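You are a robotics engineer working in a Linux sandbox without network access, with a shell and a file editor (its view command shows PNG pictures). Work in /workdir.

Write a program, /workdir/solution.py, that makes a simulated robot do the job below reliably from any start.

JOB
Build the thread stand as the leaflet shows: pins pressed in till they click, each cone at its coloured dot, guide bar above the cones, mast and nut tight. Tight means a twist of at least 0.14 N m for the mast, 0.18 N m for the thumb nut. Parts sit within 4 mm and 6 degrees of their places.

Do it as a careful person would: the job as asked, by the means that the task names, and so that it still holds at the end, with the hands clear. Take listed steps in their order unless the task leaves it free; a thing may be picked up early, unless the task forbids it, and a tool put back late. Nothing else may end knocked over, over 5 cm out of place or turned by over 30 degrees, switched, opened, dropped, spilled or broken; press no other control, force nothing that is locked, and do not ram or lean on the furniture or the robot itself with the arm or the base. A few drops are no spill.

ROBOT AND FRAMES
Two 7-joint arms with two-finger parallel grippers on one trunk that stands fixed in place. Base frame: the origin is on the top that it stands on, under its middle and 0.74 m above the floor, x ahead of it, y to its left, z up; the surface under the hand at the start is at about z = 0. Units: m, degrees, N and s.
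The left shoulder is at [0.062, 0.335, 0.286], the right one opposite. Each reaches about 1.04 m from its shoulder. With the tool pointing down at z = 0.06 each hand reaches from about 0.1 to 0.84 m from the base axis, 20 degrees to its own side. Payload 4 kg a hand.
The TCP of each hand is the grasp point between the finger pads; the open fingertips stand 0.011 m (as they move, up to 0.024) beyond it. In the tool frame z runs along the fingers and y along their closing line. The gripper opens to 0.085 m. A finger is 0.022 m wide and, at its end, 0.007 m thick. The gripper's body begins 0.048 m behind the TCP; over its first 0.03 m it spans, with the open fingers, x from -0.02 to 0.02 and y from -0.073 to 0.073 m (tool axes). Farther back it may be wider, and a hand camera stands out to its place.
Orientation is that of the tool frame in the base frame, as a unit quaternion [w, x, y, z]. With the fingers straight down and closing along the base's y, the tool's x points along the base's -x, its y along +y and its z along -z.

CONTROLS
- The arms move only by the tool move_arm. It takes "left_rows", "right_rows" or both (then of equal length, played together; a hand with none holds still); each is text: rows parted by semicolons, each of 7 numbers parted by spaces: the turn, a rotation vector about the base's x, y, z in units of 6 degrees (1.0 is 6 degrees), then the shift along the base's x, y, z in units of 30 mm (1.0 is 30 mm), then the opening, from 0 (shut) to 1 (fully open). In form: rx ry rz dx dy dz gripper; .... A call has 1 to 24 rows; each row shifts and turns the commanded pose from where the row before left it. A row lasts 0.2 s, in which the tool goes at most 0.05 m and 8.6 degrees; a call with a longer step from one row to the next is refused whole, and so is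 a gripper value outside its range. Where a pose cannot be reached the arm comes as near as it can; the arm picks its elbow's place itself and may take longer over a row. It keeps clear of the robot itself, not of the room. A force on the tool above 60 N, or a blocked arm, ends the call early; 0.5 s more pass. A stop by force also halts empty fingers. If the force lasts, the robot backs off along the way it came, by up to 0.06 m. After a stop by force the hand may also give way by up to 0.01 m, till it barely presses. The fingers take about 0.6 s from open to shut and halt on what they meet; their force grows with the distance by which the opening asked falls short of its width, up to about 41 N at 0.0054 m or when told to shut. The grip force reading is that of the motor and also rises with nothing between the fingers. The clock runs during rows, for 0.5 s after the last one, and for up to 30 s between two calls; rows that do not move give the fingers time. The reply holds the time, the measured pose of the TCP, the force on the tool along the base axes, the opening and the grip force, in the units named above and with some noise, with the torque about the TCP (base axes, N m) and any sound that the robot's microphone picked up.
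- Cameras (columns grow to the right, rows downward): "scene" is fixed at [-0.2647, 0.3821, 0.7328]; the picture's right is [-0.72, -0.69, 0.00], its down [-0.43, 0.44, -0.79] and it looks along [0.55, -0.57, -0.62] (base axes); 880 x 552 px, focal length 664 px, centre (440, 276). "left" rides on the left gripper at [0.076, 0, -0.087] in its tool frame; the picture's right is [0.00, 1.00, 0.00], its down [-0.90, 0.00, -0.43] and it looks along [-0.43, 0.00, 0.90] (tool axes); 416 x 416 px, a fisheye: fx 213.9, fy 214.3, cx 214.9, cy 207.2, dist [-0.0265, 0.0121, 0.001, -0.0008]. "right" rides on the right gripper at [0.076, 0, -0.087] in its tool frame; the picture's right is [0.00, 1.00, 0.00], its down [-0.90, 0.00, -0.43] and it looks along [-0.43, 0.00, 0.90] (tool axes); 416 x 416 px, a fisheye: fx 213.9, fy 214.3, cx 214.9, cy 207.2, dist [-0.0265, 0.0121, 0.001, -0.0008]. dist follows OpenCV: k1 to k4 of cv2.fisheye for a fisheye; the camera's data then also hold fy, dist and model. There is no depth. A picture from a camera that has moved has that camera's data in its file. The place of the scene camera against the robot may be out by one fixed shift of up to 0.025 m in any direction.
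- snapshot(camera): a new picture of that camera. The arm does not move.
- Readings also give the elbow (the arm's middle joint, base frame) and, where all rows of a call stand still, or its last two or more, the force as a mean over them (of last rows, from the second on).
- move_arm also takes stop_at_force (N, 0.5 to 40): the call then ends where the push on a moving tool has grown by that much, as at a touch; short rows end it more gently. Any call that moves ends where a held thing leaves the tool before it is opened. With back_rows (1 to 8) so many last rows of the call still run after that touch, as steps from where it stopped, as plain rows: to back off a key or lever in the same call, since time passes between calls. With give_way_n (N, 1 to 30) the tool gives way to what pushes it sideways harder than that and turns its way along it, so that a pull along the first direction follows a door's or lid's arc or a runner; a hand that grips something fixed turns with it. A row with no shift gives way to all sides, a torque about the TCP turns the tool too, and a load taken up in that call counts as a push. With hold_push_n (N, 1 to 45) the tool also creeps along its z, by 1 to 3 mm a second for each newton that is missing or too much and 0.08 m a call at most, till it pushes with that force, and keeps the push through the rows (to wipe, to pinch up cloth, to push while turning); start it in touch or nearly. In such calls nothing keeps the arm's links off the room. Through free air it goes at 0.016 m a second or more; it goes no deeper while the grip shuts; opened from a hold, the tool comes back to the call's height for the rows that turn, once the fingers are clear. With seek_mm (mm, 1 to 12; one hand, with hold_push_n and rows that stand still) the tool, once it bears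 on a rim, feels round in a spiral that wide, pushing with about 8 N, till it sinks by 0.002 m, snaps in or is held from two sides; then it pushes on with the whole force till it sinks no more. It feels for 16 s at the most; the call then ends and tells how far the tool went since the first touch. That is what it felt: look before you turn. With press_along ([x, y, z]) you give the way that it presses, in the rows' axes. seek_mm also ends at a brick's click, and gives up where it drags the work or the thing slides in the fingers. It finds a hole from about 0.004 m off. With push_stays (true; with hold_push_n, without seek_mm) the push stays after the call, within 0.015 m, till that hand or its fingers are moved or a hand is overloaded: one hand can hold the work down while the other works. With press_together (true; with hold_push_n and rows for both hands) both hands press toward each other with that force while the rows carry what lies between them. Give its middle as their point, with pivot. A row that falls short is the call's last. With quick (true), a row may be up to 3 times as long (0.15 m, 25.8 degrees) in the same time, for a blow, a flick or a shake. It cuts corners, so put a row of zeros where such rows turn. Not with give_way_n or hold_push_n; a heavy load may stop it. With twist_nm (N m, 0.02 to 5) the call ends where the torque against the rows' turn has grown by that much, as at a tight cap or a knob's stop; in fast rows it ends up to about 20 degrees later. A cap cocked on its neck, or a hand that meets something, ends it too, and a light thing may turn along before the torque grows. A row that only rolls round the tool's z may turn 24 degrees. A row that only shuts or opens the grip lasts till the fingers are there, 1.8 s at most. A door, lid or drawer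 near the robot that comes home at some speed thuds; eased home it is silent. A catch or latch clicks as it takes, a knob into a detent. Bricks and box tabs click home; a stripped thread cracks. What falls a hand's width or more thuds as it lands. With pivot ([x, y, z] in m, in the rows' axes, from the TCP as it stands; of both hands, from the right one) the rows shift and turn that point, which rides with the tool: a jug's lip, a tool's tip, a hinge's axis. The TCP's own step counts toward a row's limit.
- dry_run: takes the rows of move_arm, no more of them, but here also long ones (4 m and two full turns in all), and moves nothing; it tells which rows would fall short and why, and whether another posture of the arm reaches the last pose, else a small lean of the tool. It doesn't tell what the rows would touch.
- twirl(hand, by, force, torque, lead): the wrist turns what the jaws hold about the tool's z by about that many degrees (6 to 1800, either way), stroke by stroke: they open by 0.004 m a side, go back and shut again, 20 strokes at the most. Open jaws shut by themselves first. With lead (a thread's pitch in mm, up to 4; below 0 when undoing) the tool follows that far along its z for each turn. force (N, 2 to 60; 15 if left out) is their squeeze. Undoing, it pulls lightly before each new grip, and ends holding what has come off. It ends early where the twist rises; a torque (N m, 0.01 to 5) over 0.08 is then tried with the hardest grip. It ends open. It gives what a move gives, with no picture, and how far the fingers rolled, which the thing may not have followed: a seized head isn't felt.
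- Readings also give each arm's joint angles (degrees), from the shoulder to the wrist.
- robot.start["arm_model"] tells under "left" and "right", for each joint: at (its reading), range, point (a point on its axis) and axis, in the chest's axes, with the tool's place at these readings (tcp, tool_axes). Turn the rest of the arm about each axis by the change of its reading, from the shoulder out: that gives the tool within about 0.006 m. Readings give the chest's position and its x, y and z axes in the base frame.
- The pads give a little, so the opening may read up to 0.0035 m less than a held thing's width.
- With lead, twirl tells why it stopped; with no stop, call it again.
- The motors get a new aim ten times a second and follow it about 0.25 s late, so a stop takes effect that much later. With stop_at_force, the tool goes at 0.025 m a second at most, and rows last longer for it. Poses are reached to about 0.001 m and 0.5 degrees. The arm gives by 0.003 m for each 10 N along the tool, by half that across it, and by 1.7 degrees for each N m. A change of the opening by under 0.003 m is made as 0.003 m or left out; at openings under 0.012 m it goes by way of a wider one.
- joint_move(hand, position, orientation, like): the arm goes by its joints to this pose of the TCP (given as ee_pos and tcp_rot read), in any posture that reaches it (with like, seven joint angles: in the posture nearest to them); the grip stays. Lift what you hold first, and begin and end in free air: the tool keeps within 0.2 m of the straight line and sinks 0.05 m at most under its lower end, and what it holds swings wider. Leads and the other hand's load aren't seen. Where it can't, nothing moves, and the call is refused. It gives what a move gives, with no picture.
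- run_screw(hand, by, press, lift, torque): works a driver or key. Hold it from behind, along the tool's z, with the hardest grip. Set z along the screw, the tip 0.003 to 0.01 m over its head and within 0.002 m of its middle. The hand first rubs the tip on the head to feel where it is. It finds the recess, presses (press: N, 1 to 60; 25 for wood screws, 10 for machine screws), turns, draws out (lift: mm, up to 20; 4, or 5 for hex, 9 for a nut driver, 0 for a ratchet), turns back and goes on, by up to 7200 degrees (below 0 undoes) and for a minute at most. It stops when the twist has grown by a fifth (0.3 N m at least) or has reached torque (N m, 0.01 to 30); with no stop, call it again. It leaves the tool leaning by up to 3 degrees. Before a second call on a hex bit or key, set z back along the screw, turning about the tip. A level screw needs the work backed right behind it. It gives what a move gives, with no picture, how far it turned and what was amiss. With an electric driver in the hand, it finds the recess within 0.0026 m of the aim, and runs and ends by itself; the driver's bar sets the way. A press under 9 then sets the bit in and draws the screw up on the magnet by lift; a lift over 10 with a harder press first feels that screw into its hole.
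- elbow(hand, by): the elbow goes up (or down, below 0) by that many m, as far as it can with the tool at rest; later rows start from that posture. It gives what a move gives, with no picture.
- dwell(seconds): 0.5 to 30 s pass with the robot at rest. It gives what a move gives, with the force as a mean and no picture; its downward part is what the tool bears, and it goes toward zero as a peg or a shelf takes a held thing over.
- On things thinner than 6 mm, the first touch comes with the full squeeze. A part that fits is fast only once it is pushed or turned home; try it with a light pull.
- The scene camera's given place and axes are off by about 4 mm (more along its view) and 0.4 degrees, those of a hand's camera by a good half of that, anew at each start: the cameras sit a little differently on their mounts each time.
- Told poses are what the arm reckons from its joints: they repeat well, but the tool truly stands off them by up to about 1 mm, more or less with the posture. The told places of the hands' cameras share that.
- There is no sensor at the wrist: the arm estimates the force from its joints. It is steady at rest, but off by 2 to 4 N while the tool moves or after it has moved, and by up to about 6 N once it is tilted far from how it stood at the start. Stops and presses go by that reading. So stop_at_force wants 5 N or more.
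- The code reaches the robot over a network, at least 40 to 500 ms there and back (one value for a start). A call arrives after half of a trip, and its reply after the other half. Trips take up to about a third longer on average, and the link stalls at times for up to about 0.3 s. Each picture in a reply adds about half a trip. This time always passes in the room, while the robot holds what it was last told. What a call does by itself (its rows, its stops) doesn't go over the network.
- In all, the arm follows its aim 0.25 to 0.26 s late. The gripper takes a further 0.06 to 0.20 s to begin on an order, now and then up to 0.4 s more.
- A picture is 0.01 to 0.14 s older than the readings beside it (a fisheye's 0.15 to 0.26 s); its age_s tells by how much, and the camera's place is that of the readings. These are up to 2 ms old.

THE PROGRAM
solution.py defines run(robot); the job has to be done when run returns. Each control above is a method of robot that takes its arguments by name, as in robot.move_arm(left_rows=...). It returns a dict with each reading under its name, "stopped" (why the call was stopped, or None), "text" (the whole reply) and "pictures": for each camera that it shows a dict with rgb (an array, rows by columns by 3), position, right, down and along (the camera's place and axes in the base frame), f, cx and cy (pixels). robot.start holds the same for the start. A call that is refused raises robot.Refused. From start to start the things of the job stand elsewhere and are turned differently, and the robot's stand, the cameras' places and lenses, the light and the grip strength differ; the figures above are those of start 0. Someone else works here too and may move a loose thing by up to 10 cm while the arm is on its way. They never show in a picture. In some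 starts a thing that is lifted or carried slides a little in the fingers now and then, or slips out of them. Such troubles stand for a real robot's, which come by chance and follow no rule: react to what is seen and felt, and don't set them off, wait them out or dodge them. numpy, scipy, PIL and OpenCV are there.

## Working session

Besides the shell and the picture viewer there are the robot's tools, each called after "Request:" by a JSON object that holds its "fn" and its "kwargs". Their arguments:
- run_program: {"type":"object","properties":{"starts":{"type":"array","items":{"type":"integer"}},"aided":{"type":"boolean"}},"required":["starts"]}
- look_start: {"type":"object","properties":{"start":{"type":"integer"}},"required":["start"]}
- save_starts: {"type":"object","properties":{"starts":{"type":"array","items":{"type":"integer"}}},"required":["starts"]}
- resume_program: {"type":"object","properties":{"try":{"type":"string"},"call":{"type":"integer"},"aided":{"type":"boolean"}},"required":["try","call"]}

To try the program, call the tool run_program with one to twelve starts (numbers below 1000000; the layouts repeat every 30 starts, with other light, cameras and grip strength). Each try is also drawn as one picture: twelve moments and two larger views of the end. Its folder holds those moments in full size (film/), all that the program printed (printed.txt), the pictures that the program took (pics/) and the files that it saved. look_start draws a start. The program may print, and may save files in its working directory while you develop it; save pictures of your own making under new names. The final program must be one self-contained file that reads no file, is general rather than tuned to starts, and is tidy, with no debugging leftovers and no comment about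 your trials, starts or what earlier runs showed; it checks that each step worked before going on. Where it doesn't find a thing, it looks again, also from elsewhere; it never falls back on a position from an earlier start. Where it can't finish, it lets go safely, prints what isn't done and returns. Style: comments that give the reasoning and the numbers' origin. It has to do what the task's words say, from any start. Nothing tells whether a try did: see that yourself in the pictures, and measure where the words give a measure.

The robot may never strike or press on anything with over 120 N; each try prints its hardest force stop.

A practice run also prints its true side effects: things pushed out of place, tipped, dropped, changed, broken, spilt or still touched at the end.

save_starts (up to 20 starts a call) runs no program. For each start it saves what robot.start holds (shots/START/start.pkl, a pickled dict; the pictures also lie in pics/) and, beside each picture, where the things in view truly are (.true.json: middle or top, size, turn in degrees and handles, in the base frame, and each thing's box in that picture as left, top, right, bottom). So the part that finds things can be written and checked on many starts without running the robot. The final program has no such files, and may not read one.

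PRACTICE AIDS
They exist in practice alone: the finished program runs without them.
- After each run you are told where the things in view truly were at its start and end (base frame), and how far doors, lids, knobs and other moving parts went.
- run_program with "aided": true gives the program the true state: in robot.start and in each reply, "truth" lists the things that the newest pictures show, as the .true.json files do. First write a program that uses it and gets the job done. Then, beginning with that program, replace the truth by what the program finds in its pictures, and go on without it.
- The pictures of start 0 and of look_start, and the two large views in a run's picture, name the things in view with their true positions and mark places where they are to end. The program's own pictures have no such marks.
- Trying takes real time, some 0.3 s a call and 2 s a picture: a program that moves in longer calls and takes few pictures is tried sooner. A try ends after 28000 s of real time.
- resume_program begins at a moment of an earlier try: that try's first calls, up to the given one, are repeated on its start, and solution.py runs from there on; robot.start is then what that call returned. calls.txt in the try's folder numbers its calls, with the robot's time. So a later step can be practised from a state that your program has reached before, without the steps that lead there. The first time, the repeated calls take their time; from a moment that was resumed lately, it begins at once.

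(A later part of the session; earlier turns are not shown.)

```bash
cd /workdir && sed -n 1,260p src/h_job.py
```

```text
# ---------------------------------------------------------------- the job

# The share of its place that a part's paint has to fill: between what shows there with it and without.
# Much of a cone is hidden by its white top, and the bar's place has the black caps behind it.
LEAST_PAINT = {SEAT: 0.6, CONE: 0.2, CAP: 0.6, BAR: 0.72, NUT: 0.4}
LEAST_TORQUE = {MAST: 0.14, NUT: 0.18}      # N m, from the job
TORQUE = {MAST: 0.3, NUT: 0.24}             # the mast has to stay tight while the nut is worked
THREAD_LEAD = 1.0                           # mm, an M6 thread
MOST_SKEW = 4.5                             # of the bar: the job's 6 degrees, less the pictures' error
ATTEMPTS = 8
MOST_PECKS = 25
OFFSETS = table_grid((-0.0045, -0.0045), (0.0046, 0.0046), 0.00025)


def next_offset(touches):
    """Where to try next with a part that was caught at these places, counted from the first aim.

    The aim is good to about 1 mm, and a miss speaks against the 0.9 mm round it. Where there is a
    chamfer, it rises for 2.8 mm: the lower a touch, the nearer it was. Heights are felt to 0.6 mm.
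    """
    touches = np.array(touches)
    apart = norm((OFFSETS[..., None, :] - touches) * LEVEL)
    misfit = np.min([np.var(touches[:, 2] - slope * np.minimum(apart, 0.0028), -1) for slope in (0, 0.8)], 0)
    odds = (np.exp(len(touches) * (misfit.min() - misfit) / (2 * 0.0006 ** 2)) * 0.15 ** (apart < 0.0009).sum(-1)
            / (1 + (norm(OFFSETS) / 0.001) ** 2) ** 1.5)
    return OFFSETS.reshape(-1, 3)[cv2.GaussianBlur(odds, (0, 0), 2).argmax()]


class Job(Workplace):
    """The handling of the parts, step by step."""

    def __init__(self, robot):
        super().__init__(robot)
        self.failures = (Trouble, robot.Refused)
        self.finished = set()         # the steps that are also pressed home or tight, and checked
        self.rolled = Counter()       # degrees that the mast and the nut have been turned

    # ------------------------------------------------------------ choosing what to pick, and how

    def plan_fetch(self, step, parts):
        """The part, the grip and the column that suit this step best; None if there are none."""
        options = [(grip, part, hand) for part in parts for grip in fitting_grips(part) for hand in HANDS]
        least, plan, places = np.inf, None, {}
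        for grip, part, hand in sorted(options, key=lambda option: option[0].cost):
            if grip.cost > least:
                break
            hold = (hand, *grip.held.foot.round(4))
            if hold not in places:
                places[hold] = place_columns(hand, step.part(self.base), grip.held, self.room(hand, placing=step))
            ends = np.array([place.joints for place in places[hold]])
            costs = np.array([place.cost for place in places[hold]])
            if grip.cost + costs.min(initial=np.inf) < least:
                for pick in pick_columns(hand, part, grip, self.room(hand, picking=part)):
                    cost = grip.cost + self.entry_cost(pick) + (costs + swing_cost(ends, pick.joints)).min()
                    if cost < least:
                        least, plan = cost, (part, grip, pick)
        if plan: dbg('plan', least, plan[2].hand, plan[2].cost, plan[0].foot, plan[1].lean, round(upright_lean(plan[1].held)))  # dev
        return plan

    def plan_relay(self, part):
        """A grip and two columns that take the part to an open spot, as near upright as can be; or None."""
        rooms = {hand: self.room(hand, picking=part) for hand in HANDS}
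        spots = self.open_spots(rooms['left'])
        options = []
        for grip, hand in itertools.product(fallen_grips(part) if part.fallen else standing_grips(part, LEANS), HANDS):
            picks = pick_columns(hand, part, grip, rooms[hand])
            if picks and spots:
                pick, upright = self.nearest(picks), upright_lean(grip.held)
                # At the table the hand has room to lean from -45 to 65 degrees. A turn by 70 is enough
                # for a part to tip onto its foot, and takes a cap that is upside down half the way.
                turned = np.clip(upright, -45, 65)
                for lean in [grip.lean] + [turned] * int(abs(turned - grip.lean) >= 70 and part.kind not in STEEL):
                    options.append((grip.cost + self.entry_cost(pick) + 3 * abs(lean - upright), grip, pick, lean))
        least, plan = np.inf, None
        for cost, grip, pick, lean in sorted(options, key=lambda option: option[0]):
            if cost > least - 30:
                break
            for put in rest_columns(pick.hand, grip, lean, spots, rooms[pick.hand]):
                if cost + put.cost + swing_cost(pick.joints, put.joints) < least:
                    least, plan = cost + put.cost + swing_cost(pick.joints, put.joints), (grip, pick, put)
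        if plan: dbg('note relay', part.kind.name, round(least), plan[1].hand, 'lean', plan[0].lean, round(np.degrees(np.arcsin(plan[2].tool[2, 0]))), 'upright', round(upright_lean(plan[0].held)), 'to', plan[2].top)  # dev
        return plan

    # ------------------------------------------------------------ picking up and setting down

    def take_hold(self, part, grip, column):
        """Looks closely at the part and grips it; returns the arm and the part as it was seen."""
        kind, tool, seen = part.kind, column.tool, part
        arm = self.enter(column, grip.opening)
        tcp = part.foot - tool @ grip.held.foot
        if not arm.can_go(tcp):
            raise Trouble(f'the {arm.name} arm does not reach the {kind.name}')
        hover = (headroom(grip.held, tool) + 0.016) * UP
        arm.go(tcp + hover, step=0.025)
        arm.robot.tag = 'hover ' + kind.name  # dev
        if part.fallen: arm.look()  # dev
        if not part.fallen:      # a fallen one has had its close look
            seen, score = fit_part(arm.look(), part, 0.008)
            dbg('hover', kind.name, score, (seen.foot - part.foot)[:2] * 1000, seen.yaw - part.yaw)  # dev
            # A part scores 0.32 and more, the steel ones 0.25; an empty place stays near 0.2.
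            if score < (0.2 if kind in STEEL else 0.26) - 0.04 * bool(self.attempt):
                self.doubts.append(part.foot)
                raise Trouble(f'the {kind.name} is no longer where it was', part)
            tool = turn('z', seen.yaw - part.yaw) @ tool
            arm.go(seen.foot - tool @ grip.held.foot + hover, tool)
        arm.reach_down(hover[2])
        arm.set_opening(0)
        dbg('width', kind.name, arm.width * 1000, grip.width * 1000)  # dev
        if abs(arm.width - grip.width) > 0.004:
            self.doubts.append(part.foot)
            raise Trouble(f'the fingers did not close on the {kind.name}', part)
        return arm, seen

    def pick(self, part, grip, column):
        """Grips the part, notes how it sits in the fingers, and lifts it."""
        try:
            arm, seen = self.take_hold(part, grip, column)
        finally:
            # If this fails, the part's place counts as unknown, so that it gets a close look.
            self.loose.remove(part)
        # The pads centre the part between them and turn it parallel to them; the rest stays as it was.
        frame = turn('y', grip.lean - np.degrees(np.arcsin(arm.tool[2, 0]))) @ grip.held.frame
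        arm.held = Part(part.kind, (seen.foot - arm.tcp) @ arm.tool * [1, 0, 1], frame, part.colour)
        arm.source = seen, column
        arm.go(arm.aim + 0.03 * UP, step=0.008)
        arm.withdraw(step=0.02)
        return arm

    def let_go(self, arm, held):
        """Opens, and rises with the fingers closed in again so that they pass the mast."""
        arm.held = None
        arm.set_opening(max(arm.width, held.kind.width) + 2 * FINGER_ROOM)
        arm.go(arm.aim + (headroom(held, arm.tool) + PIN_SLIDE * (held.kind is PIN)) * UP, step=0.01)
        arm.set_opening(max(held.kind.width, 0.014))
        arm.withdraw()

    def set_down(self, arm):
        """Lowers the held part till it, or a fingertip, touches, and lets go. It may hang lower than thought."""
        arm.feel_down(max(0.0, arm.load.span[0] - 0.012), step=0.005)
        arm.feel_down(min(0.022, arm.load.span[0] + 0.006))
        load = arm.load
        dbg('note down', load.span[0], round(load.tilt), arm.force)  # dev
        self.let_go(arm, arm.held)
        return load

    def put_back(self, arm):
        """Returns the held part to where it was taken from."""
        part, column = arm.source
        arm.withdraw(step=0.02)
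        self.enter(column)
        arm.go(arm.aim + (part.foot - arm.load.foot) * LEVEL)
        if part.kind in STEEL and not part.fallen:
            entry = BLOCK_TOP if part.kind is PIN else MAST_FOOT + MAST.entry - BASE_TOP
            self.lower(arm, part.foot, entry, entry, part.foot[2])
        self.set_down(arm)
        self.loose.append(part)

    def relay(self, wanted):
        """Takes a part that has fallen or is hemmed in to an open spot, and stands it up if it can.

        Where no hand gets at it, a neighbour is taken away instead.
        """
        gaps = {part: clearance(wanted.middle[None], np.zeros(1), part.solids())
                for part in self.loose if part.fallen or part.kind not in STEEL}
        for part in sorted(gaps, key=gaps.get):
            plan = gaps[part] < 0.08 and self.plan_relay(part)
            if plan:
                break
        else:
            raise Trouble(f'no hand gets at the {wanted.kind.name}')
        grip, pick, put = plan
        arm = self.pick(part, grip, pick)
        self.enter(put)
        load = self.set_down(arm)
        standing = part.resting(load.middle, 0, load.yaw)
        if part.fallen:
            self.inspect(standing)
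        else:
            self.loose.append(standing)

    # ------------------------------------------------------------ setting a part on

    def touch_down(self, arm, spot, floor):
        """Takes the held part level to above the spot and lowers it till it touches; its foot's height."""
        for _ in range(3):
            error = (spot - arm.load.foot) * LEVEL
            if norm(error) < 0.0003:
                break
            arm.go(arm.aim + error, step=0.02)
        arm.feel_down(arm.load.foot[2] - floor)
        dbg('touch', arm.held.kind.name, (arm.load.foot - spot) * 1000, arm.force, arm.heard)  # dev
        return arm.load.foot[2]

    def lower(self, arm, spot, entry, catch, rest):
        """Feels the held part onto its pin or stud, or into its hole. True where it has come to bear.

        Its foot meets these at the height entry, can be caught as low as catch, and bears at rest.
        """
        sink, floor = catch - rest, rest - 0.008
        # A part that has slid down in the fingers touches early, and could be taken for a caught one.
        # Where the two heights are close, a touch well beside the way in tells them apart.
        unsure = sink < 0.0105
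        lift = (0.004 + sink * unsure) * UP
        touches = []

        def back_off():
            touches.append(np.append((arm.load.foot - spot)[:2], min(arm.load.foot[2], catch + 0.001)))
            arm.go(arm.aim + lift, step=0.008)
        arm.heard = False
        if arm.feel_down(arm.load.foot[2] - entry - 0.005, step=0.004):
            dbg('early', arm.load.foot[2])  # dev
            arm.go(arm.aim + lift, step=0.008)
        for _ in range(MOST_PECKS):
            height = self.touch_down(arm, spot + next_offset(touches) if touches else spot, floor)
            if arm.heard or height < rest + 0.6 * sink:
                return height > rest - 0.003 or arm.heard
            back_off()
            if unsure:
                unsure = False
                slide = self.touch_down(arm, spot + 0.0065 * arm.tool[:, 1], floor) - catch
                dbg('slide', slide * 1000)  # dev
                back_off()
                if slide > 0.002:
                    arm.held.foot -= slide * arm.tool[2]
                    touches.clear()
        return False

    def set_on(self, arm, step):
        """Takes the held part to its place on the base and lowers it till it bears."""
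        kind, target = step.kind, step.part(self.base)
        self.enter(self.nearest(place_columns(arm.name, target, arm.held, self.room(arm.name, placing=step))))
        if not arm.can_go(arm.aim + target.foot - arm.load.foot):
            raise Trouble(f'the {arm.name} arm does not reach the place of the {step}')
        # Seen from the posture that does the work, the base's place takes up the arm's own error.
        arm.robot.tag = 'high ' + kind.name  # dev
        high, in_the_way = arm.look(), arm.load.solids()
        self.track_base([high], solids=in_the_way)
        arm.go(arm.aim + self.base.at(step.along, 0, kind.entry + LOOK_HEIGHT) - arm.load.foot, step=0.02)
        arm.robot.tag = 'over ' + kind.name  # dev
        self.track_base([arm.look(), high], solids=in_the_way + arm.load.solids())
        spot = self.base.at(step.along)
        arm.go(arm.aim + (spot - arm.load.foot) * LEVEL)
        # A seat can also be caught on its socket's rim.
        if not self.lower(arm, spot, kind.entry, PIN.entry if kind is SEAT else kind.entry, kind.rest):
            raise Trouble('it does not go on')

    def is_on(self, step, views=()):
        """Whether the part's paint shows at its place, in these views or else from round about."""
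        part = step.part(self.base, step.kind.rest)
        poses = [part.posed(part.middle, 0, part.yaw + skew) for skew in (range(-18, 19, 2) if part.kind is BAR else [0])]

        def shown(views):
            dbg('shown', part.kind.name, [round(float(painted_share(view, part)), 2) for view in views])  # dev
            return bool(views) and any(np.median([painted_share(view, pose) for view in views]) > LEAST_PAINT[part.kind]
                                       for pose in poses)
        return shown(views) or shown(self.look_closely(part))

    def bring(self, step):
        """Fetches a part for this step and sets it on."""
        for _ in range(5):      # a cap that is hemmed in and upside down takes three relays or more
```

```bash
cd /workdir && sed -n 260,481p src/h_job.py; cat src/x_faults.py src/z_dev.py; cat /tmp/ed.py
```

```text
        for _ in range(5):      # a cap that is hemmed in and upside down takes three relays or more
            parts = [part for part in self.loose if (part.kind, part.colour) == (step.kind, step.colour)]
            if not parts:
                raise Trouble(f'no loose {step.kind.name} is in view')
            plan = self.plan_fetch(step, parts)
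            if plan:
                break
            self.relay(parts[self.attempt % len(parts)])
        else:
            raise Trouble(f'no arm can take the {step.kind.name} to its place')
        arm = self.pick(*plan)
        try:
            self.set_on(arm, step)
        except Trouble as trouble:
            # Steel that slips right above its place may stand in it: the next attempt feels for it there.
            lost = trouble.lost
            if lost and lost.kind in STEEL and norm((lost.foot - self.base.at(step.along))[:2]) < 0.004:
                self.done.append(step)
            raise
        # From here on the part belongs to the stand, and is not taken back whatever happens.
        held, arm.held = arm.held, None
        self.done.append(step)
        if step.kind is PIN:
            arm.press(PIN.rest - PIN.home + PIN_SLIDE)
            dbg('click', arm.heard)  # dev
            if arm.heard:
                self.finished.add(step)
        self.let_go(arm, held)
        arm.robot.tag = 'done ' + step.kind.name  # dev
        # The steel parts hardly show; they are checked by the click and the twist.
        if step.kind not in STEEL and not self.is_on(step, [arm.look()]):
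            self.done.remove(step)
            raise Trouble('it is not on its place')

    # ------------------------------------------------------------ making parts fast

    def press_home(self, step):
        """Presses a pin that did not click in the fingers with their shut tips, which also feel its height."""
        tcp = step.part(self.base, PIN.rest).at(UP * (PIN.height + fingertip(0)))
        arm = self.enter(self.nearest([column for hand in HANDS for column in columns(
            hand, np.tile(tcp, (len(YAWS), 1)), tool_frame(YAWS), (0.03, 0.11), hand_balls(0),
            self.room(hand, placing=step))]), 0)
        arm.go(tcp + 0.02 * UP, step=0.02)
        arm.heard = False
        there = arm.feel_down(0.03)
        if there:
            arm.press(0.007)
        height = PIN.rest + arm.tcp[2] - tcp[2]
        dbg('note pressed', there, height, arm.heard, arm.force)  # dev
        arm.withdraw()
        if not there:
            self.done.remove(step)
            raise Trouble('it is not in its socket')
        if not arm.heard and height > PIN.home + 0.002:
            raise Trouble('it does not click home')

    def enter_twirl(self, step, strokes):
        """Brings a hand above the mast or the nut, with room for the longest of these strokes."""
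        target = step.part(self.base)
        grip = next(standing_grips(target, (0,)))
        for stroke in strokes:
            found = [column for hand in HANDS for column in
                     twirl_columns(hand, target, grip, stroke, self.room(hand, placing=step))]
            if found:
                break
        dbg('twirl', stroke, len(found))  # dev
        return self.enter(self.nearest(found), grip.opening), grip, stroke

    def twirl(self, arm, grip, by, torque):
        """Grips the mast or the nut, turns it clockwise and comes up again; returns why it stopped, if it did."""
        kind, tool = grip.held.kind, arm.aim_tool
        rise = headroom(grip.held, tool) + 0.004
        height = max(kind.home, kind.rest - self.rolled[kind] / 360 * THREAD_LEAD / 1000) + rise
        arm.go(self.base.at(0, 0, height) - tool @ grip.held.foot)
        arm.robot.tag = 'twirl ' + kind.name  # dev
        self.track_base([arm.look()])
        arm.go(self.base.at(0, 0, height) - tool @ grip.held.foot)
        start, posture = arm.aim, arm.joints
        arm.reach_down(rise)
        arm.call('twirl', hand=arm.name, by=by, force=15, torque=torque, lead=THREAD_LEAD * int(np.sign(by)))
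        arm.aim_here()
        stopped, arm.opening = arm.stopped, arm.width
        dbg('twirled', arm.width, arm.text[-300:].replace('\n', ' / '))  # dev
        # The fingers end 4 mm a side wider than what they held.
        if arm.width < kind.width - 0.004:
            self.done.remove(Step(kind))
            self.rolled[kind] = 0
            raise Trouble('it is not on its stud')
        rolled = re.search(r'fingers rolled: -?([\d.]+)', arm.text)
        self.rolled[kind] += np.sign(by) * float(rolled[1]) if rolled else by
        arm.set_opening(grip.opening)
        arm.go(start)
        if not stopped:
            arm.swing(posture, start, tool)
        return stopped

    def tighten(self, step):
        """Twirls the mast or the nut till the twist has reached its torque."""
        kind = step.kind
        arm, grip, stroke = self.enter_twirl(step, (720, 130, 70))
        expected = 360 * (kind.rest - kind.home) * 1000 / THREAD_LEAD
        for _ in range(int(1.5 * expected / stroke) + 1):
            stopped = self.twirl(arm, grip, stroke, TORQUE[kind])
            if stopped:
                break
        dbg('rolled', kind.name, self.rolled[kind], stopped)  # dev
        arm.withdraw()
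        told = re.search(r'at about ([\d.]+) N m', stopped)
        twist = TORQUE[kind] if 'rose to the torque' in stopped else float(told[1]) if told else 0
        if twist < 1.2 * LEAST_TORQUE[kind]:
            raise Trouble('it does not get tight')
        # An early stop may be the hand meeting something: it has to come again in another posture.
        if self.rolled[kind] < 0.6 * expected and self.attempt < 2:
            raise Trouble('it stopped turning too early')

    def skewed_bar(self):
        """The bar as it lies, if the nut has dragged it round too far; else None."""
        bar = Step(BAR).part(self.base)
        views = self.look_closely(bar)
        if not views:
            raise Trouble('no camera gets a view of the bar')
        self.track_base(views)
        bar = Step(BAR).part(self.base)
        _, skew, _ = fit_level(views, lambda view: part_edges(view, bar), bar.middle, 0.0015, 20,
                               Step(NUT).part(self.base).solids())
        dbg('note skew', skew)  # dev
        return Part(BAR, bar.foot, turn('z', skew) @ bar.frame) if abs(skew) > MOST_SKEW else None

    def straighten(self, bar):
        """Slackens the nut by a third of a turn and turns the bar back above the cones."""
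        arm, grip, stroke = self.enter_twirl(Step(NUT), (-120, -60))
        self.twirl(arm, grip, stroke, 2 * TORQUE[NUT])
        arm.withdraw()
        options = [(grip, column) for grip in standing_grips(bar, (0,)) if 0.05 < abs(grip.held.foot[0]) < 0.07
                   for hand in HANDS for column in pick_columns(hand, bar, grip, self.room(hand, placing=Step(BAR)))]
        if not options:
            raise Trouble('no hand gets at the bar')
        grip, column = min(options, key=lambda option: option[0].cost + self.entry_cost(option[1]))
        arm, seen = self.take_hold(bar, grip, column)
        back = turn('z', wrap(self.base.yaw - seen.yaw, 180))
        arm.go(seen.foot + back @ (arm.aim - seen.foot), back @ arm.aim_tool, step=0.003)
        self.let_go(arm, grip.held)

    # ------------------------------------------------------------ the whole job

    def carry_out(self, step):
        if step not in self.done:
            self.bring(step)
        if step.kind is PIN and step not in self.finished:
            self.press_home(step)
        if step.kind in TORQUE:
            self.tighten(step)
        bar = step.kind is NUT and self.skewed_bar()
        if bar:
            self.straighten(bar)
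            self.tighten(step)
            if self.skewed_bar():
                raise Trouble('the bar does not stay above the cones')
        self.finished.add(step)

    def clear_hands(self):
        """Puts back what is held, lets go of anything else, and comes up."""
        for arm in self.arms.values():
            if arm.held:
                self.put_back(arm)
            elif arm.opening < arm.width - 0.002:
                arm.set_opening(arm.width + 2 * FINGER_ROOM)
            arm.withdraw()

    def recover(self, step):
        """Takes stock anew. A part that is lost may have fallen onto its place."""
        self.resurvey()
        if (step not in self.done and step.kind not in STEEL and self.missing()[step.kind, step.colour]
                and self.is_on(step)):
            self.done.append(step)

    def persist(self, step=None):
        """Carries out a step, or with none gets the bearings; after a failure it looks and tries again."""
        self.step, self.lost = step, None
        for self.attempt in range(ATTEMPTS):
            try:
                if self.attempt:
                    self.clear_hands()
                if step is None:
                    return self.get_bearings()
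                if self.attempt:
                    self.recover(step)
                return self.carry_out(step)
            except self.failures as failure:
                dbg('TROUBLE', failure)  # dev
                self.lost = getattr(failure, 'lost', None) or self.lost
                print(f'{step or "survey"}: {failure}')
                for arm in self.arms.values(): arm.robot.tag = 'trouble'; arm.parked or dev_snap(arm)  # dev
        raise Trouble(f'the {step or "survey"} failed {ATTEMPTS} times')

    def stand_down(self):
        """Leaves the hands empty and parked, as far as that can be done."""
        with suppress(*self.failures):
            self.clear_hands()
        for arm in self.arms.values():
            with suppress(*self.failures):
                if arm.held:
                    self.set_down(arm)
                arm.withdraw()
                self.park(arm)

    def build(self):
        try:
            self.persist()
            for step in self.steps:
                dbg('=====', str(step))  # dev
                self.persist(step)
            print('The thread stand is built.')
        except Trouble as trouble:
            left = ', '.join(str(step) for step in self.steps if step not in self.finished)
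            print(f'Stopped: {trouble}. Not done: {left or "all steps"}.')
        self.stand_down()


def run(robot):
    robot = Recorder(robot); job = Job(robot); _ctx.append(lambda: dev_ctx(job)); return job.build()  # dev
    Job(robot).build()
ATTEMPTS = 5
class Faulty(Job):
    fault = None
    def drop(self, arm, name):
        dbg('note FAULT', name, arm.load.foot, round(arm.load.tilt)); self.fault = None
        held, arm.held = arm.held, None
        arm.set_opening(arm.width + 0.016); arm.call('dwell', seconds=1.5)
        arm.held = held
        if name != 'inplace':
            arm.held = None; arm.go(arm.aim + 0.04 * UP * (name == "inplace")); arm.held = held
        else:
            arm.held = None; arm.go(arm.aim + 0.04 * UP * (name == "inplace")); arm.held = held
        arm.set_opening(0); arm.call('dwell', seconds=0.5)
    def pick(self, part, grip, column):
        arm = super().pick(part, grip, column)
        fault, rnd = self.fault, self.rnd
        if fault in ('aside', 'topple', 'tumble'):
            top = arm.aim.copy()
            if fault != 'tumble':
                room = self.room(arm.name)
                dirs = [turn('z', a)[:, 0] * 0.06 for a in range(0, 360, 15)]
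                gaps = [clearance((part.foot * LEVEL + d + 0.01 * UP)[None, None], np.zeros(1), room.firm)[0] + 0.01 * rnd.random() for d in dirs]
                for i in np.argsort(gaps)[::-1][:4]:
                    if arm.can_go(top + dirs[i]): arm.go(top + dirs[i]); break
            if fault != 'aside':
                for a in {'topple': (12, -12), 'tumble': (55, -45, 35, -30)}[fault]:
                    tool = arm.aim_tool @ turn('y', a)
                    ok = hand_cost(hand_balls(0.05), arm.aim[None], tool[None], self.room(arm.name))[0] < np.inf
                    if ok and arm.can_go(arm.aim, tool): arm.go(arm.aim, tool); break
            if fault != 'tumble': arm.go(arm.aim - max(0, arm.load.span[0] - 0.1) * UP)
            self.drop(arm, fault)
        return arm
    def lower(self, arm, spot, entry, catch, rest):
        if self.fault == 'inplace':
            arm.go(arm.aim - (arm.load.foot[2] - entry - self.rnd.uniform(0.004, 0.03)) * UP, step=0.01)
            self.drop(arm, 'inplace')
        if self.fault == 'onbase':
            d = turn('z', self.base.yaw) @ [np.sign(self.step.along) * 0.03 * (1 if abs(self.step.along) < 0.1 else -1), self.rnd.uniform(-0.015, 0.015), 0]
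            arm.go(arm.aim + d)
            if arm.held.kind is PIN: arm.go(arm.aim, arm.aim_tool @ turn('y', 3))
            self.drop(arm, 'onbase')
        return super().lower(arm, spot, entry, catch, rest)
    def let_go(self, arm, held):
        if self.fault == 'skew' and held.kind is BAR:
            self.fault = None; a = self.rnd.choice([-9, 9]); dbg('note FAULT skew', a)
            c = self.base.at(0); R = turn('z', a)
            arm.go(arm.aim + 0.001 * UP)
            arm.go(c + R @ (arm.aim - c), R @ arm.aim_tool, step=0.003)
        super().let_go(arm, held)
def run(robot):
    robot = Recorder(robot); job = Faulty(robot); _ctx.append(lambda: dev_ctx(job))
    rnd = job.rnd = np.random.default_rng(int(abs(robot.start['left_ee_pos'][0]) * 1e4) + int(abs(robot.start['right_ee_pos'][1]) * 1e4))
    job.persist()
    by = lambda k: [s for s in job.steps if s.kind is k]
    one = lambda *a: a[rnd.integers(len(a))]
    i, j = rnd.permutation(4)[:2]
    todo = [(by(MAST)[0], one('aside', 'topple', 'topple', 'inplace')), (by(PIN)[i], one('onbase', 'onbase', 'aside')), (by(PIN)[j], one('inplace', 'aside', None)),
            (by(SEAT)[i], one('onbase', None)), (by(SEAT)[j], None), (by(CONE)[i], one('onbase', 'inplace', None)), (by(CONE)[j], None), (by(CAP)[i], 'tumble'), (by(CAP)[j], one('tumble', 'onbase', 'inplace')),
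            (by(BAR)[0], one('skew', 'skew', None)), (by(NUT)[0], one('tumble', 'inplace', None))]
    bad = set()
    for step, job.fault in todo:
        if step.along in bad: continue
        dbg('=====', str(step))
        try: job.persist(step)
        except Trouble as t:
            print('FAILED', t); dbg('note FAILED', t)
            job.stand_down(); bad.add(step.along)
            job.steps = [s for s in job.steps if s is not step]
    job.stand_down()
import pickle, time, traceback
_log = open('log.txt', 'w', buffering=1)
_pics = []; _ctx = []
def dbg(*a):
    _log.write(' '.join(str(np.round(x, 4)) if isinstance(x, (np.ndarray, float)) else str(x) for x in a) + '\n')
class Recorder:
    def __init__(s, robot):
        s._r = robot; s.start = robot.start; s.Refused = robot.Refused; s.n = 0; s.last = robot.start; s.truth = robot.start.get('truth'); s.tag = ''; s.t0 = time.time()
    def __getattr__(s, name):
        f = getattr(s._r, name)
        def call(**kw):
            s.n += 1
            show = {k: (f"{v.count(';') + 1}x[{v.split(';')[0]}]" if k.endswith('rows') else np.round(v, 4).tolist() if isinstance(v, list) else v) for k, v in kw.items()}
            try: r = f(**kw)
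            except s.Refused as e:
                dbg(f'  #{s.n} {name} {show} REFUSED {e}'); raise
            if name == 'snapshot':
                c = kw['camera']; p = dict(r['pictures'][c]); k = len(_pics); _pics.append(1)
                rec = dict(pic=p, hand=c, read={a: b for a, b in s.last.items() if a.startswith(('left', 'right', 'clock'))}, truth=r.get('truth'), tag=s.tag, call=s.n, ctx=pickle.dumps(_ctx[0]()) if _ctx else None)
                s.truth = r.get('truth')
                pickle.dump(rec, open(f'p{k:03d}.pkl', 'wb')); dbg(f'  #{s.n} snap p{k:03d} {c} {s.tag} real={time.time() - s.t0:.0f}')
            elif name == 'dry_run': dbg(f'  #{s.n} dry {show} {r["text"][:200]}')
            else:
                s.last = r
                h = kw.get('hand') or ('left' if 'left_rows' in kw else 'right' if 'right_rows' in kw else None)
                if h:
                    extra = [l for l in r['text'].split('\n') if l and not l.startswith(('left_', 'right_', 'chest', 'clock', 'left joints', 'right joints', 'stopped in', 'truth'))]
                    dbg(f'  #{s.n} {name} {show} | t={r["clock"]} p={r[h + "_ee_pos"]} F={r[h + "_wrist_force"]} w={r[h + "_width"]} g={r[h + "_gripper_force"]} J={r[h + "_joint angles"]} stop={r["stopped"]} {extra}'.replace("'", ''))
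            return r
        return call
_notes = []
_quiet = [False]
def note(views, models, middle, found, best, solids):
    if _quiet[0]: return
    for v, e in list(zip(views, models))[:1]:
        pts = (e[:, :, 0] - middle) @ turn('z', found[2]).T + middle + found * [1, 1, 0]
        vis = v.shows(e[:, :, 0]) & ~hidden_by(v, e, solids)
        _notes.append(dict(k=getattr(v, 'k', -1), px=v.project(pts)[vis], found=found, score=best))
    pickle.dump(_notes, open('notes.pkl', 'wb'))
def dev_snap(arm):
    arm.robot.snapshot(camera=arm.name)
def dev_ctx(job):
    P = lambda p: p and (p.kind.name, p.foot, p.frame, p.colour)
    return dict(base=job.base and (job.base.middle, job.base.yaw), done=[(s.kind.name, s.along, s.colour) for s in job.done], loose=[P(p) for p in job.loose],
                held={h: P(a.held) for h, a in job.arms.items()}, mount={h: a.camera.mount for h, a in job.arms.items()}, wood={h: a.camera.wood for h, a in job.arms.items()}, leaflet=job.leaflet)
def edit(p,*pairs):
    p='/workdir/src/'+p+'.py'; s=open(p).read()
    for a,b in pairs:
        assert s.count(a)==1,(p,a,s.count(a)); s=s.replace(a,b)
    open(p,'w').write(s)
def between(p,a,b,new):
    p='/workdir/src/'+p+'.py'; s=open(p).read(); i=s.index(a); j=s.index(b,i) if b else len(s)
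    open(p,'w').write(s[:i]+new+s[j:])
```

```bash
cd /workdir && cp -r src src_021 && cat /tmp/smoke.py; cat /tmp/t23.py; ls runs | tail -30; grep -h "note skew" runs/019_*/log.txt runs/018_*/log.txt runs/021_*/log.txt | tr '\n' ' '; grep -n "note relay\|TROUBLE\|FAULT\|^plan\|note inspect\|=====" runs/021_start80*/log.txt | head -40 | cut -c1-200
```

```text
import sys,time; sys.path.insert(0,'/workdir')
from dv2 import *
g=lib(); globals().update({k:v for k,v in g.items() if not k.startswith('__')})
def mkjob(run):
    S=surveys(g,run)[0]; r=dv.recs('runs/'+run)[0]
    class R:
        Refused=KeyError
        start=r['read']
    job=Job(R); job.base=S[0].base
    for v in S: job.arms[v.hand].camera=v.camera
    for a in job.arms.values(): a.joints=PARKED.copy()
    colours=dict(zip(SOCKETS,CONE_COLOURS))
    job.steps=[Step(MAST), *(Step(kind, along, colours[along] if kind is CONE else '') for kind in (PIN, SEAT, CONE, CAP) for along in sorted(SOCKETS, key=abs)),Step(BAR), Step(NUT)]
    job.take_stock(S)
    return job
if __name__=='__main__':
  for run in sys.argv[1:]:
    t=time.time(); job=mkjob(run); print(run,len(job.loose),job.missing(),round(time.time()-t,1))
    out=[]
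    for step in job.steps:
        t=time.time()
        parts=[p for p in job.loose if (p.kind,p.colour)==(step.kind,step.colour)]
        plan=job.plan_fetch(step,parts)
        if plan:
            out.append(f'{step.kind.name} {plan[2].hand[0]} l{plan[1].lean} c{plan[2].cost:.0f} {time.time()-t:.1f}s'); job.loose.remove(plan[0])
        else:
            grip,pick,put=job.plan_relay(parts[0]); out.append(f'{step.kind.name} RELAY {put.top.round(2)} {time.time()-t:.1f}s')
        job.done.append(step)
        if step.kind in TORQUE:
            target=step.part(job.base); grip=next(standing_grips(target,(0,)))
            out.append('tw '+str([sum(len(twirl_columns(h,target,grip,s,job.room(h,placing=step))) for h in HANDS) for s in (720,130,70,-120,-60)]))
    print(' | '.join(out))
# offline: fit_pose on every recorded close look
import sys,time; sys.path.insert(0,'/workdir')
from dv2 import *
from multiprocessing import Pool
g=lib(); globals().update({k:v for k,v in g.items() if not k.startswith('__')})
cv2.setNumThreads(1)
def one(run):
    L=open(f'runs/{run}/log.txt').read().split('\n'); out=''; V={v.k:v for v in load(g,run,'close')}; ks=[]; seen=[]
    for l in L:
        m=re.search(r'snap p(\d+) \w+ (\w+)',l)
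        if m: ks=(ks+[int(m[1])])[-3:] if m[2]=='close' else []
        m=re.match(r'note inspect (\w+) (\S+) \[(.*)\] (\S+) (\S+)',l)
        if m:
            c=np.array(m[3].split(),float); vs=[V[k] for k in ks]; ks=[]
            if any(n==m[1] and norm(c-p)<0.006 for n,p in seen): continue
            seen.append((m[1],c)); kind=g[m[1].upper()]; v=vs[-1]
            tr=[t for w in vs for t in (w.truth or []) if m[1] in t['name'] and norm((np.array(t['centre'])-c)[:2])<0.05]
            tr=min(tr,key=lambda t:norm(t['centre']-c)) if tr else None
            col=''
            if kind is CONE: col=max(CONE_COLOURS,key=lambda n:painted_share(v,Part(CONE,c,colour=n).resting(c,float(m[4]),float(m[5]))))
            msg=[]; g['dbg']=lambda *a:msg.append(a[2]); t=time.time()
            s,p=fit_pose(vs,Part(kind,c,colour=col).resting(c+[.004,-.003,0],0,0),v.loose+[d.part(v.base) for d in v.done])
            out+=f"{run[-2:]} {v.k} {m[1]} old {float(m[2]):.2f} {m[4]} {m[5]} new {s:.2f} {p.tilt:.0f} {p.yaw:.0f} z{p.span[0]*1000:.0f} d{((p.middle-c)*1000).round().tolist()}"+(f" true {((p.middle-tr['centre'])*1000).round().tolist()} t{tr.get('tilt')}" if tr else '')+f" {[x[2:] for x in msg[0]]} {time.time()-t:.0f}s\n"
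    return out
if __name__=='__main__':
    with Pool(2) as p: print(''.join(p.map(one,runs('020_*')+['019_start53'],1)))
018_start41
018_start42
018_start44
018_start46
019_start45
019_start52
019_start53
019_start60
020_start61
020_start62
020_start63
020_start64
020_start65
020_start66
020_start67
020_start68
020_start69
020_start70
021_start71
021_start72
021_start73
021_start74
021_start75
021_start76
021_start77
021_start78
021_start79
021_start80
021_start81
021_start82
note skew 2.5125 0.3758 note skew 1.8531 0.3896 note skew 0.9701 0.4485 note skew 1.7631 0.4578 note skew 0.2443 note skew 10.7874 note skew 10.4394 note skew 11.4282 note skew 11.1282 note skew -13.4516 note skew 6.7807 note skew -15.5225 135:===== mast
136:plan 9.1599 right 0.0 [ 0.4608 -0.3462  0.012 ] 0 0
154:note FAULT topple [ 0.4376 -0.3674  0.1019] 12
158:TROUBLE the part slipped out of the fingers
249:note inspect mast 0.5180683 [ 0.3981 -0.4897  0.0114] 88 -111
259:note inspect cone 0.6195865 [ 0.368  -0.4922  0.031 ] 0 0
271:note inspect cone 0.6655226 [ 0.4424 -0.6047  0.031 ] 0 0
282:note relay mast 475 right lean 60 60 upright 148 to [0.2026 0.4036 0.2439]
317:note inspect mast 0.42935807 [0.1794 0.4208 0.0114] 88 144
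325:note relay mast 325 right lean 40 40 upright 128 to [0.1797 0.4202 0.2481]
355:note inspect mast 0.45157677 [0.1825 0.4196 0.0114] 88 145
363:note relay mast 326 right lean 40 40 upright 128 to [0.1963 0.4082 0.2481]
394:note inspect mast 0.45194307 [0.18   0.4239 0.0172] 92 144
402:note relay mast 332 right lean 50 50 upright 142 to [0.1803 0.4198 0.2464]
433:note inspect mast 0.47135797 [0.1797 0.421  0.0114] 88 145
441:note relay mast 324 right lean 40 40 upright 128 to [0.1963 0.4082 0.2481]
471:note inspect mast 0.44890428 [0.1818 0.4199 0.0114] 88 144
472:TROUBLE no arm can take the mast to its place
562:note inspect mast 0.26787814 [ 0.5085 -0.2882  0.0514] 104 -82
573:note inspect mast 0.45465413 [0.1836 0.4186 0.0114] 88 143
582:note relay mast 327 right lean -40 -40 upright -128 to [ 0.2477 -0.6499  0.2481]
617:note inspect mast 0.5622114 [ 0.2445 -0.6468  0.0114] 88 162
618:plan 81.9035 right 27.028 [ 0.3263 -0.6733  0.009 ] -10 78
673:===== pin at socket 1
674:plan 7.6305 right 1.5037 [ 0.452 -0.138  0.005] 0 0
697:note FAULT onbase [ 0.3109 -0.0664  0.0878] 3
701:TROUBLE the part slipped out of the fingers
765:note inspect pin 0.13070862 [ 0.3174 -0.0654  0.048 ] 0 0
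776:note inspect pin 0.5552148 [ 0.2093 -0.1302  0.004 ] 90 146
780:plan 17.7714 left 6.7548 [ 0.456 -0.038  0.005] 0 0
822:===== pin at socket 3
823:plan 42.4579 left 7.9407 [ 0.454 -0.088  0.005] 0 0
866:===== seat at socket 1
867:plan 35.1906 left 20.2194 [0.216 0.088 0.   ] 36 36
899:===== seat at socket 3
900:plan 56.9283 right 11.9604 [0.338 0.056 0.   ] 36 36
938:===== red cone at socket 1
939:plan 18.7982 right 5.4172 [ 0.442 -0.604  0.   ] 0 0
960:note FAULT onbase [ 0.311  -0.0622  0.1725] 0
964:TROUBLE the part slipped out of the fingers
```

```bash
cd /workdir && grep -n "note skew\|twirled\|rolled\|TROUBLE\|FAULT skew" runs/021_start79*/log.txt | grep -v "^[0-9]*:  #" | tail -22 | cut -c1-330; ls runs/021_start79*/ | grep -v "^p[0-9]" ; free -m; nproc
```

```text
1617:twirled 0.0416 : [0.03, 0.31, -0.22] / right_width: 0.0851 / right_gripper_force: 0.0 / right_joint angles: [0.0, -9.9, 0.1, 54.8, 0.0, 80.3, 44.9] / right_elbow: [-0.0121, -0.3351, 0.7001] / chest position: [-0.0, -0.0, 0.2857] / chest axes: [[1.0, 0.0, 0.0], [0.0, 1.0, 0.0], [0.0, 0.0, 1.0]] / fingers rolled: 720.0 / stro
1627:twirled 0.042 : [0.03, 0.32, -0.22] / right_width: 0.0851 / right_gripper_force: 0.0 / right_joint angles: [0.0, -9.9, 0.2, 54.8, 0.0, 80.3, 44.9] / right_elbow: [-0.0121, -0.3351, 0.7001] / chest position: [-0.0, -0.0, 0.2857] / chest axes: [[1.0, 0.0, 0.0], [0.0, 1.0, 0.0], [0.0, 0.0, 1.0]] / fingers rolled: 720.0 / strok
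1637:twirled 0.0424 : 0.0 / right_joint angles: [0.0, -9.9, 0.2, 54.8, 0.0, 80.3, 44.9] / right_elbow: [-0.0121, -0.3351, 0.7001] / chest position: [-0.0, -0.0, 0.2857] / chest axes: [[1.0, 0.0, 0.0], [0.0, 1.0, 0.0], [0.0, 0.0, 1.0]] / fingers rolled: 109.0 / strokes: 3 / stopped: the twist at the wrist rose to the torque asked
1640:rolled nut 2269.0 the twist at the wrist rose to the torque asked for
1650:note skew 10.7874
1660:twirled 0.0424  [0.03, 0.37, -0.23] / right_width: 0.0851 / right_gripper_force: 0.0 / right_joint angles: [0.0, -9.9, 0.2, 54.8, 0.0, 80.3, 44.9] / right_elbow: [-0.0121, -0.3351, 0.7001] / chest position: [-0.0, -0.0, 0.2857] / chest axes: [[1.0, 0.0, 0.0], [0.0, 1.0, 0.0], [0.0, 0.0, 1.0]] / fingers rolled: -120.0 / stro
1671:TROUBLE the bar is no longer where it was
1744:twirled 0.0424 e: 0.0 / right_joint angles: [57.9, 6.4, -1.0, 120.5, 0.3, 53.0, 0.9] / right_elbow: [0.0891, -0.293, 0.7041] / chest position: [-0.0, -0.0, 0.2857] / chest axes: [[1.0, 0.0, 0.0], [0.0, 1.0, 0.0], [0.0, 0.0, 1.0]] / fingers rolled: 112.0 / strokes: 3 / stopped: the twist at the wrist rose to the torque asked
1747:rolled nut 2261.0 the twist at the wrist rose to the torque asked for
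1758:note skew 10.4394
1768:twirled 0.0391 e: [0.14, 0.27, -0.04] / right_width: 0.0851 / right_gripper_force: 0.1 / right_joint angles: [0.5, -9.9, 0.7, 54.7, -0.2, 80.3, -117.0] / right_elbow: [-0.012, -0.336, 0.7] / chest position: [-0.0, -0.0, 0.2857] / chest axes: [[1.0, 0.0, 0.0], [0.0, 1.0, 0.0], [0.0, 0.0, 1.0]] / fingers rolled: -120.0 / stro
1779:TROUBLE the bar is no longer where it was
1853:twirled 0.0391 : 0.1 / right_joint angles: [-0.5, -10.2, 0.0, 55.4, -0.5, 79.7, 143.8] / right_elbow: [-0.0151, -0.335, 0.7] / chest position: [-0.0, -0.0, 0.2857] / chest axes: [[1.0, 0.0, 0.0], [0.0, 1.0, 0.0], [0.0, 0.0, 1.0]] / fingers rolled: 162.0 / strokes: 3 / stopped: the twist at the wrist rose to the torque asked
1856:rolled nut 2303.0 the twist at the wrist rose to the torque asked for
1866:note skew 11.4282
1877:twirled 0.0424  [-0.05, 0.23, 0.14] / right_width: 0.0851 / right_gripper_force: 0.0 / right_joint angles: [-0.5, -10.2, 0.0, 55.4, -0.5, 79.7, 143.8] / right_elbow: [-0.0151, -0.335, 0.7] / chest position: [-0.0, -0.0, 0.2857] / chest axes: [[1.0, 0.0, 0.0], [0.0, 1.0, 0.0], [0.0, 0.0, 1.0]] / fingers rolled: -120.0 / stro
1888:TROUBLE the bar is no longer where it was
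1961:twirled 0.0424 e: 0.0 / right_joint angles: [4.0, -9.9, 2.8, 54.7, 1.2, 80.5, 126.3] / right_elbow: [-0.0111, -0.34, 0.7001] / chest position: [-0.0, -0.0, 0.2857] / chest axes: [[1.0, 0.0, 0.0], [0.0, 1.0, 0.0], [0.0, 0.0, 1.0]] / fingers rolled: 111.0 / strokes: 3 / stopped: the twist at the wrist rose to the torque asked
1964:rolled nut 2294.0 the twist at the wrist rose to the torque asked for
1976:note skew 11.1282
1986:twirled 0.0412 : [0.03, 0.08, -0.07] / right_width: 0.0851 / right_gripper_force: 0.2 / right_joint angles: [4.0, -9.9, 2.8, 54.7, 1.2, 80.5, 126.3] / right_elbow: [-0.0111, -0.34, 0.7001] / chest position: [-0.0, -0.0, 0.2857] / chest axes: [[1.0, 0.0, 0.0], [0.0, 1.0, 0.0], [0.0, 0.0, 1.0]] / fingers rolled: -120.0 / stro
1997:TROUBLE the bar is no longer where it was
calls.txt
film
film.png
log.txt
notes.pkl
pics
printed.txt
solution.py
               total        used        free      shared  buff/cache   available
Mem:            3984         360        3315          13         544        3624
Swap:              0           0           0
2
```

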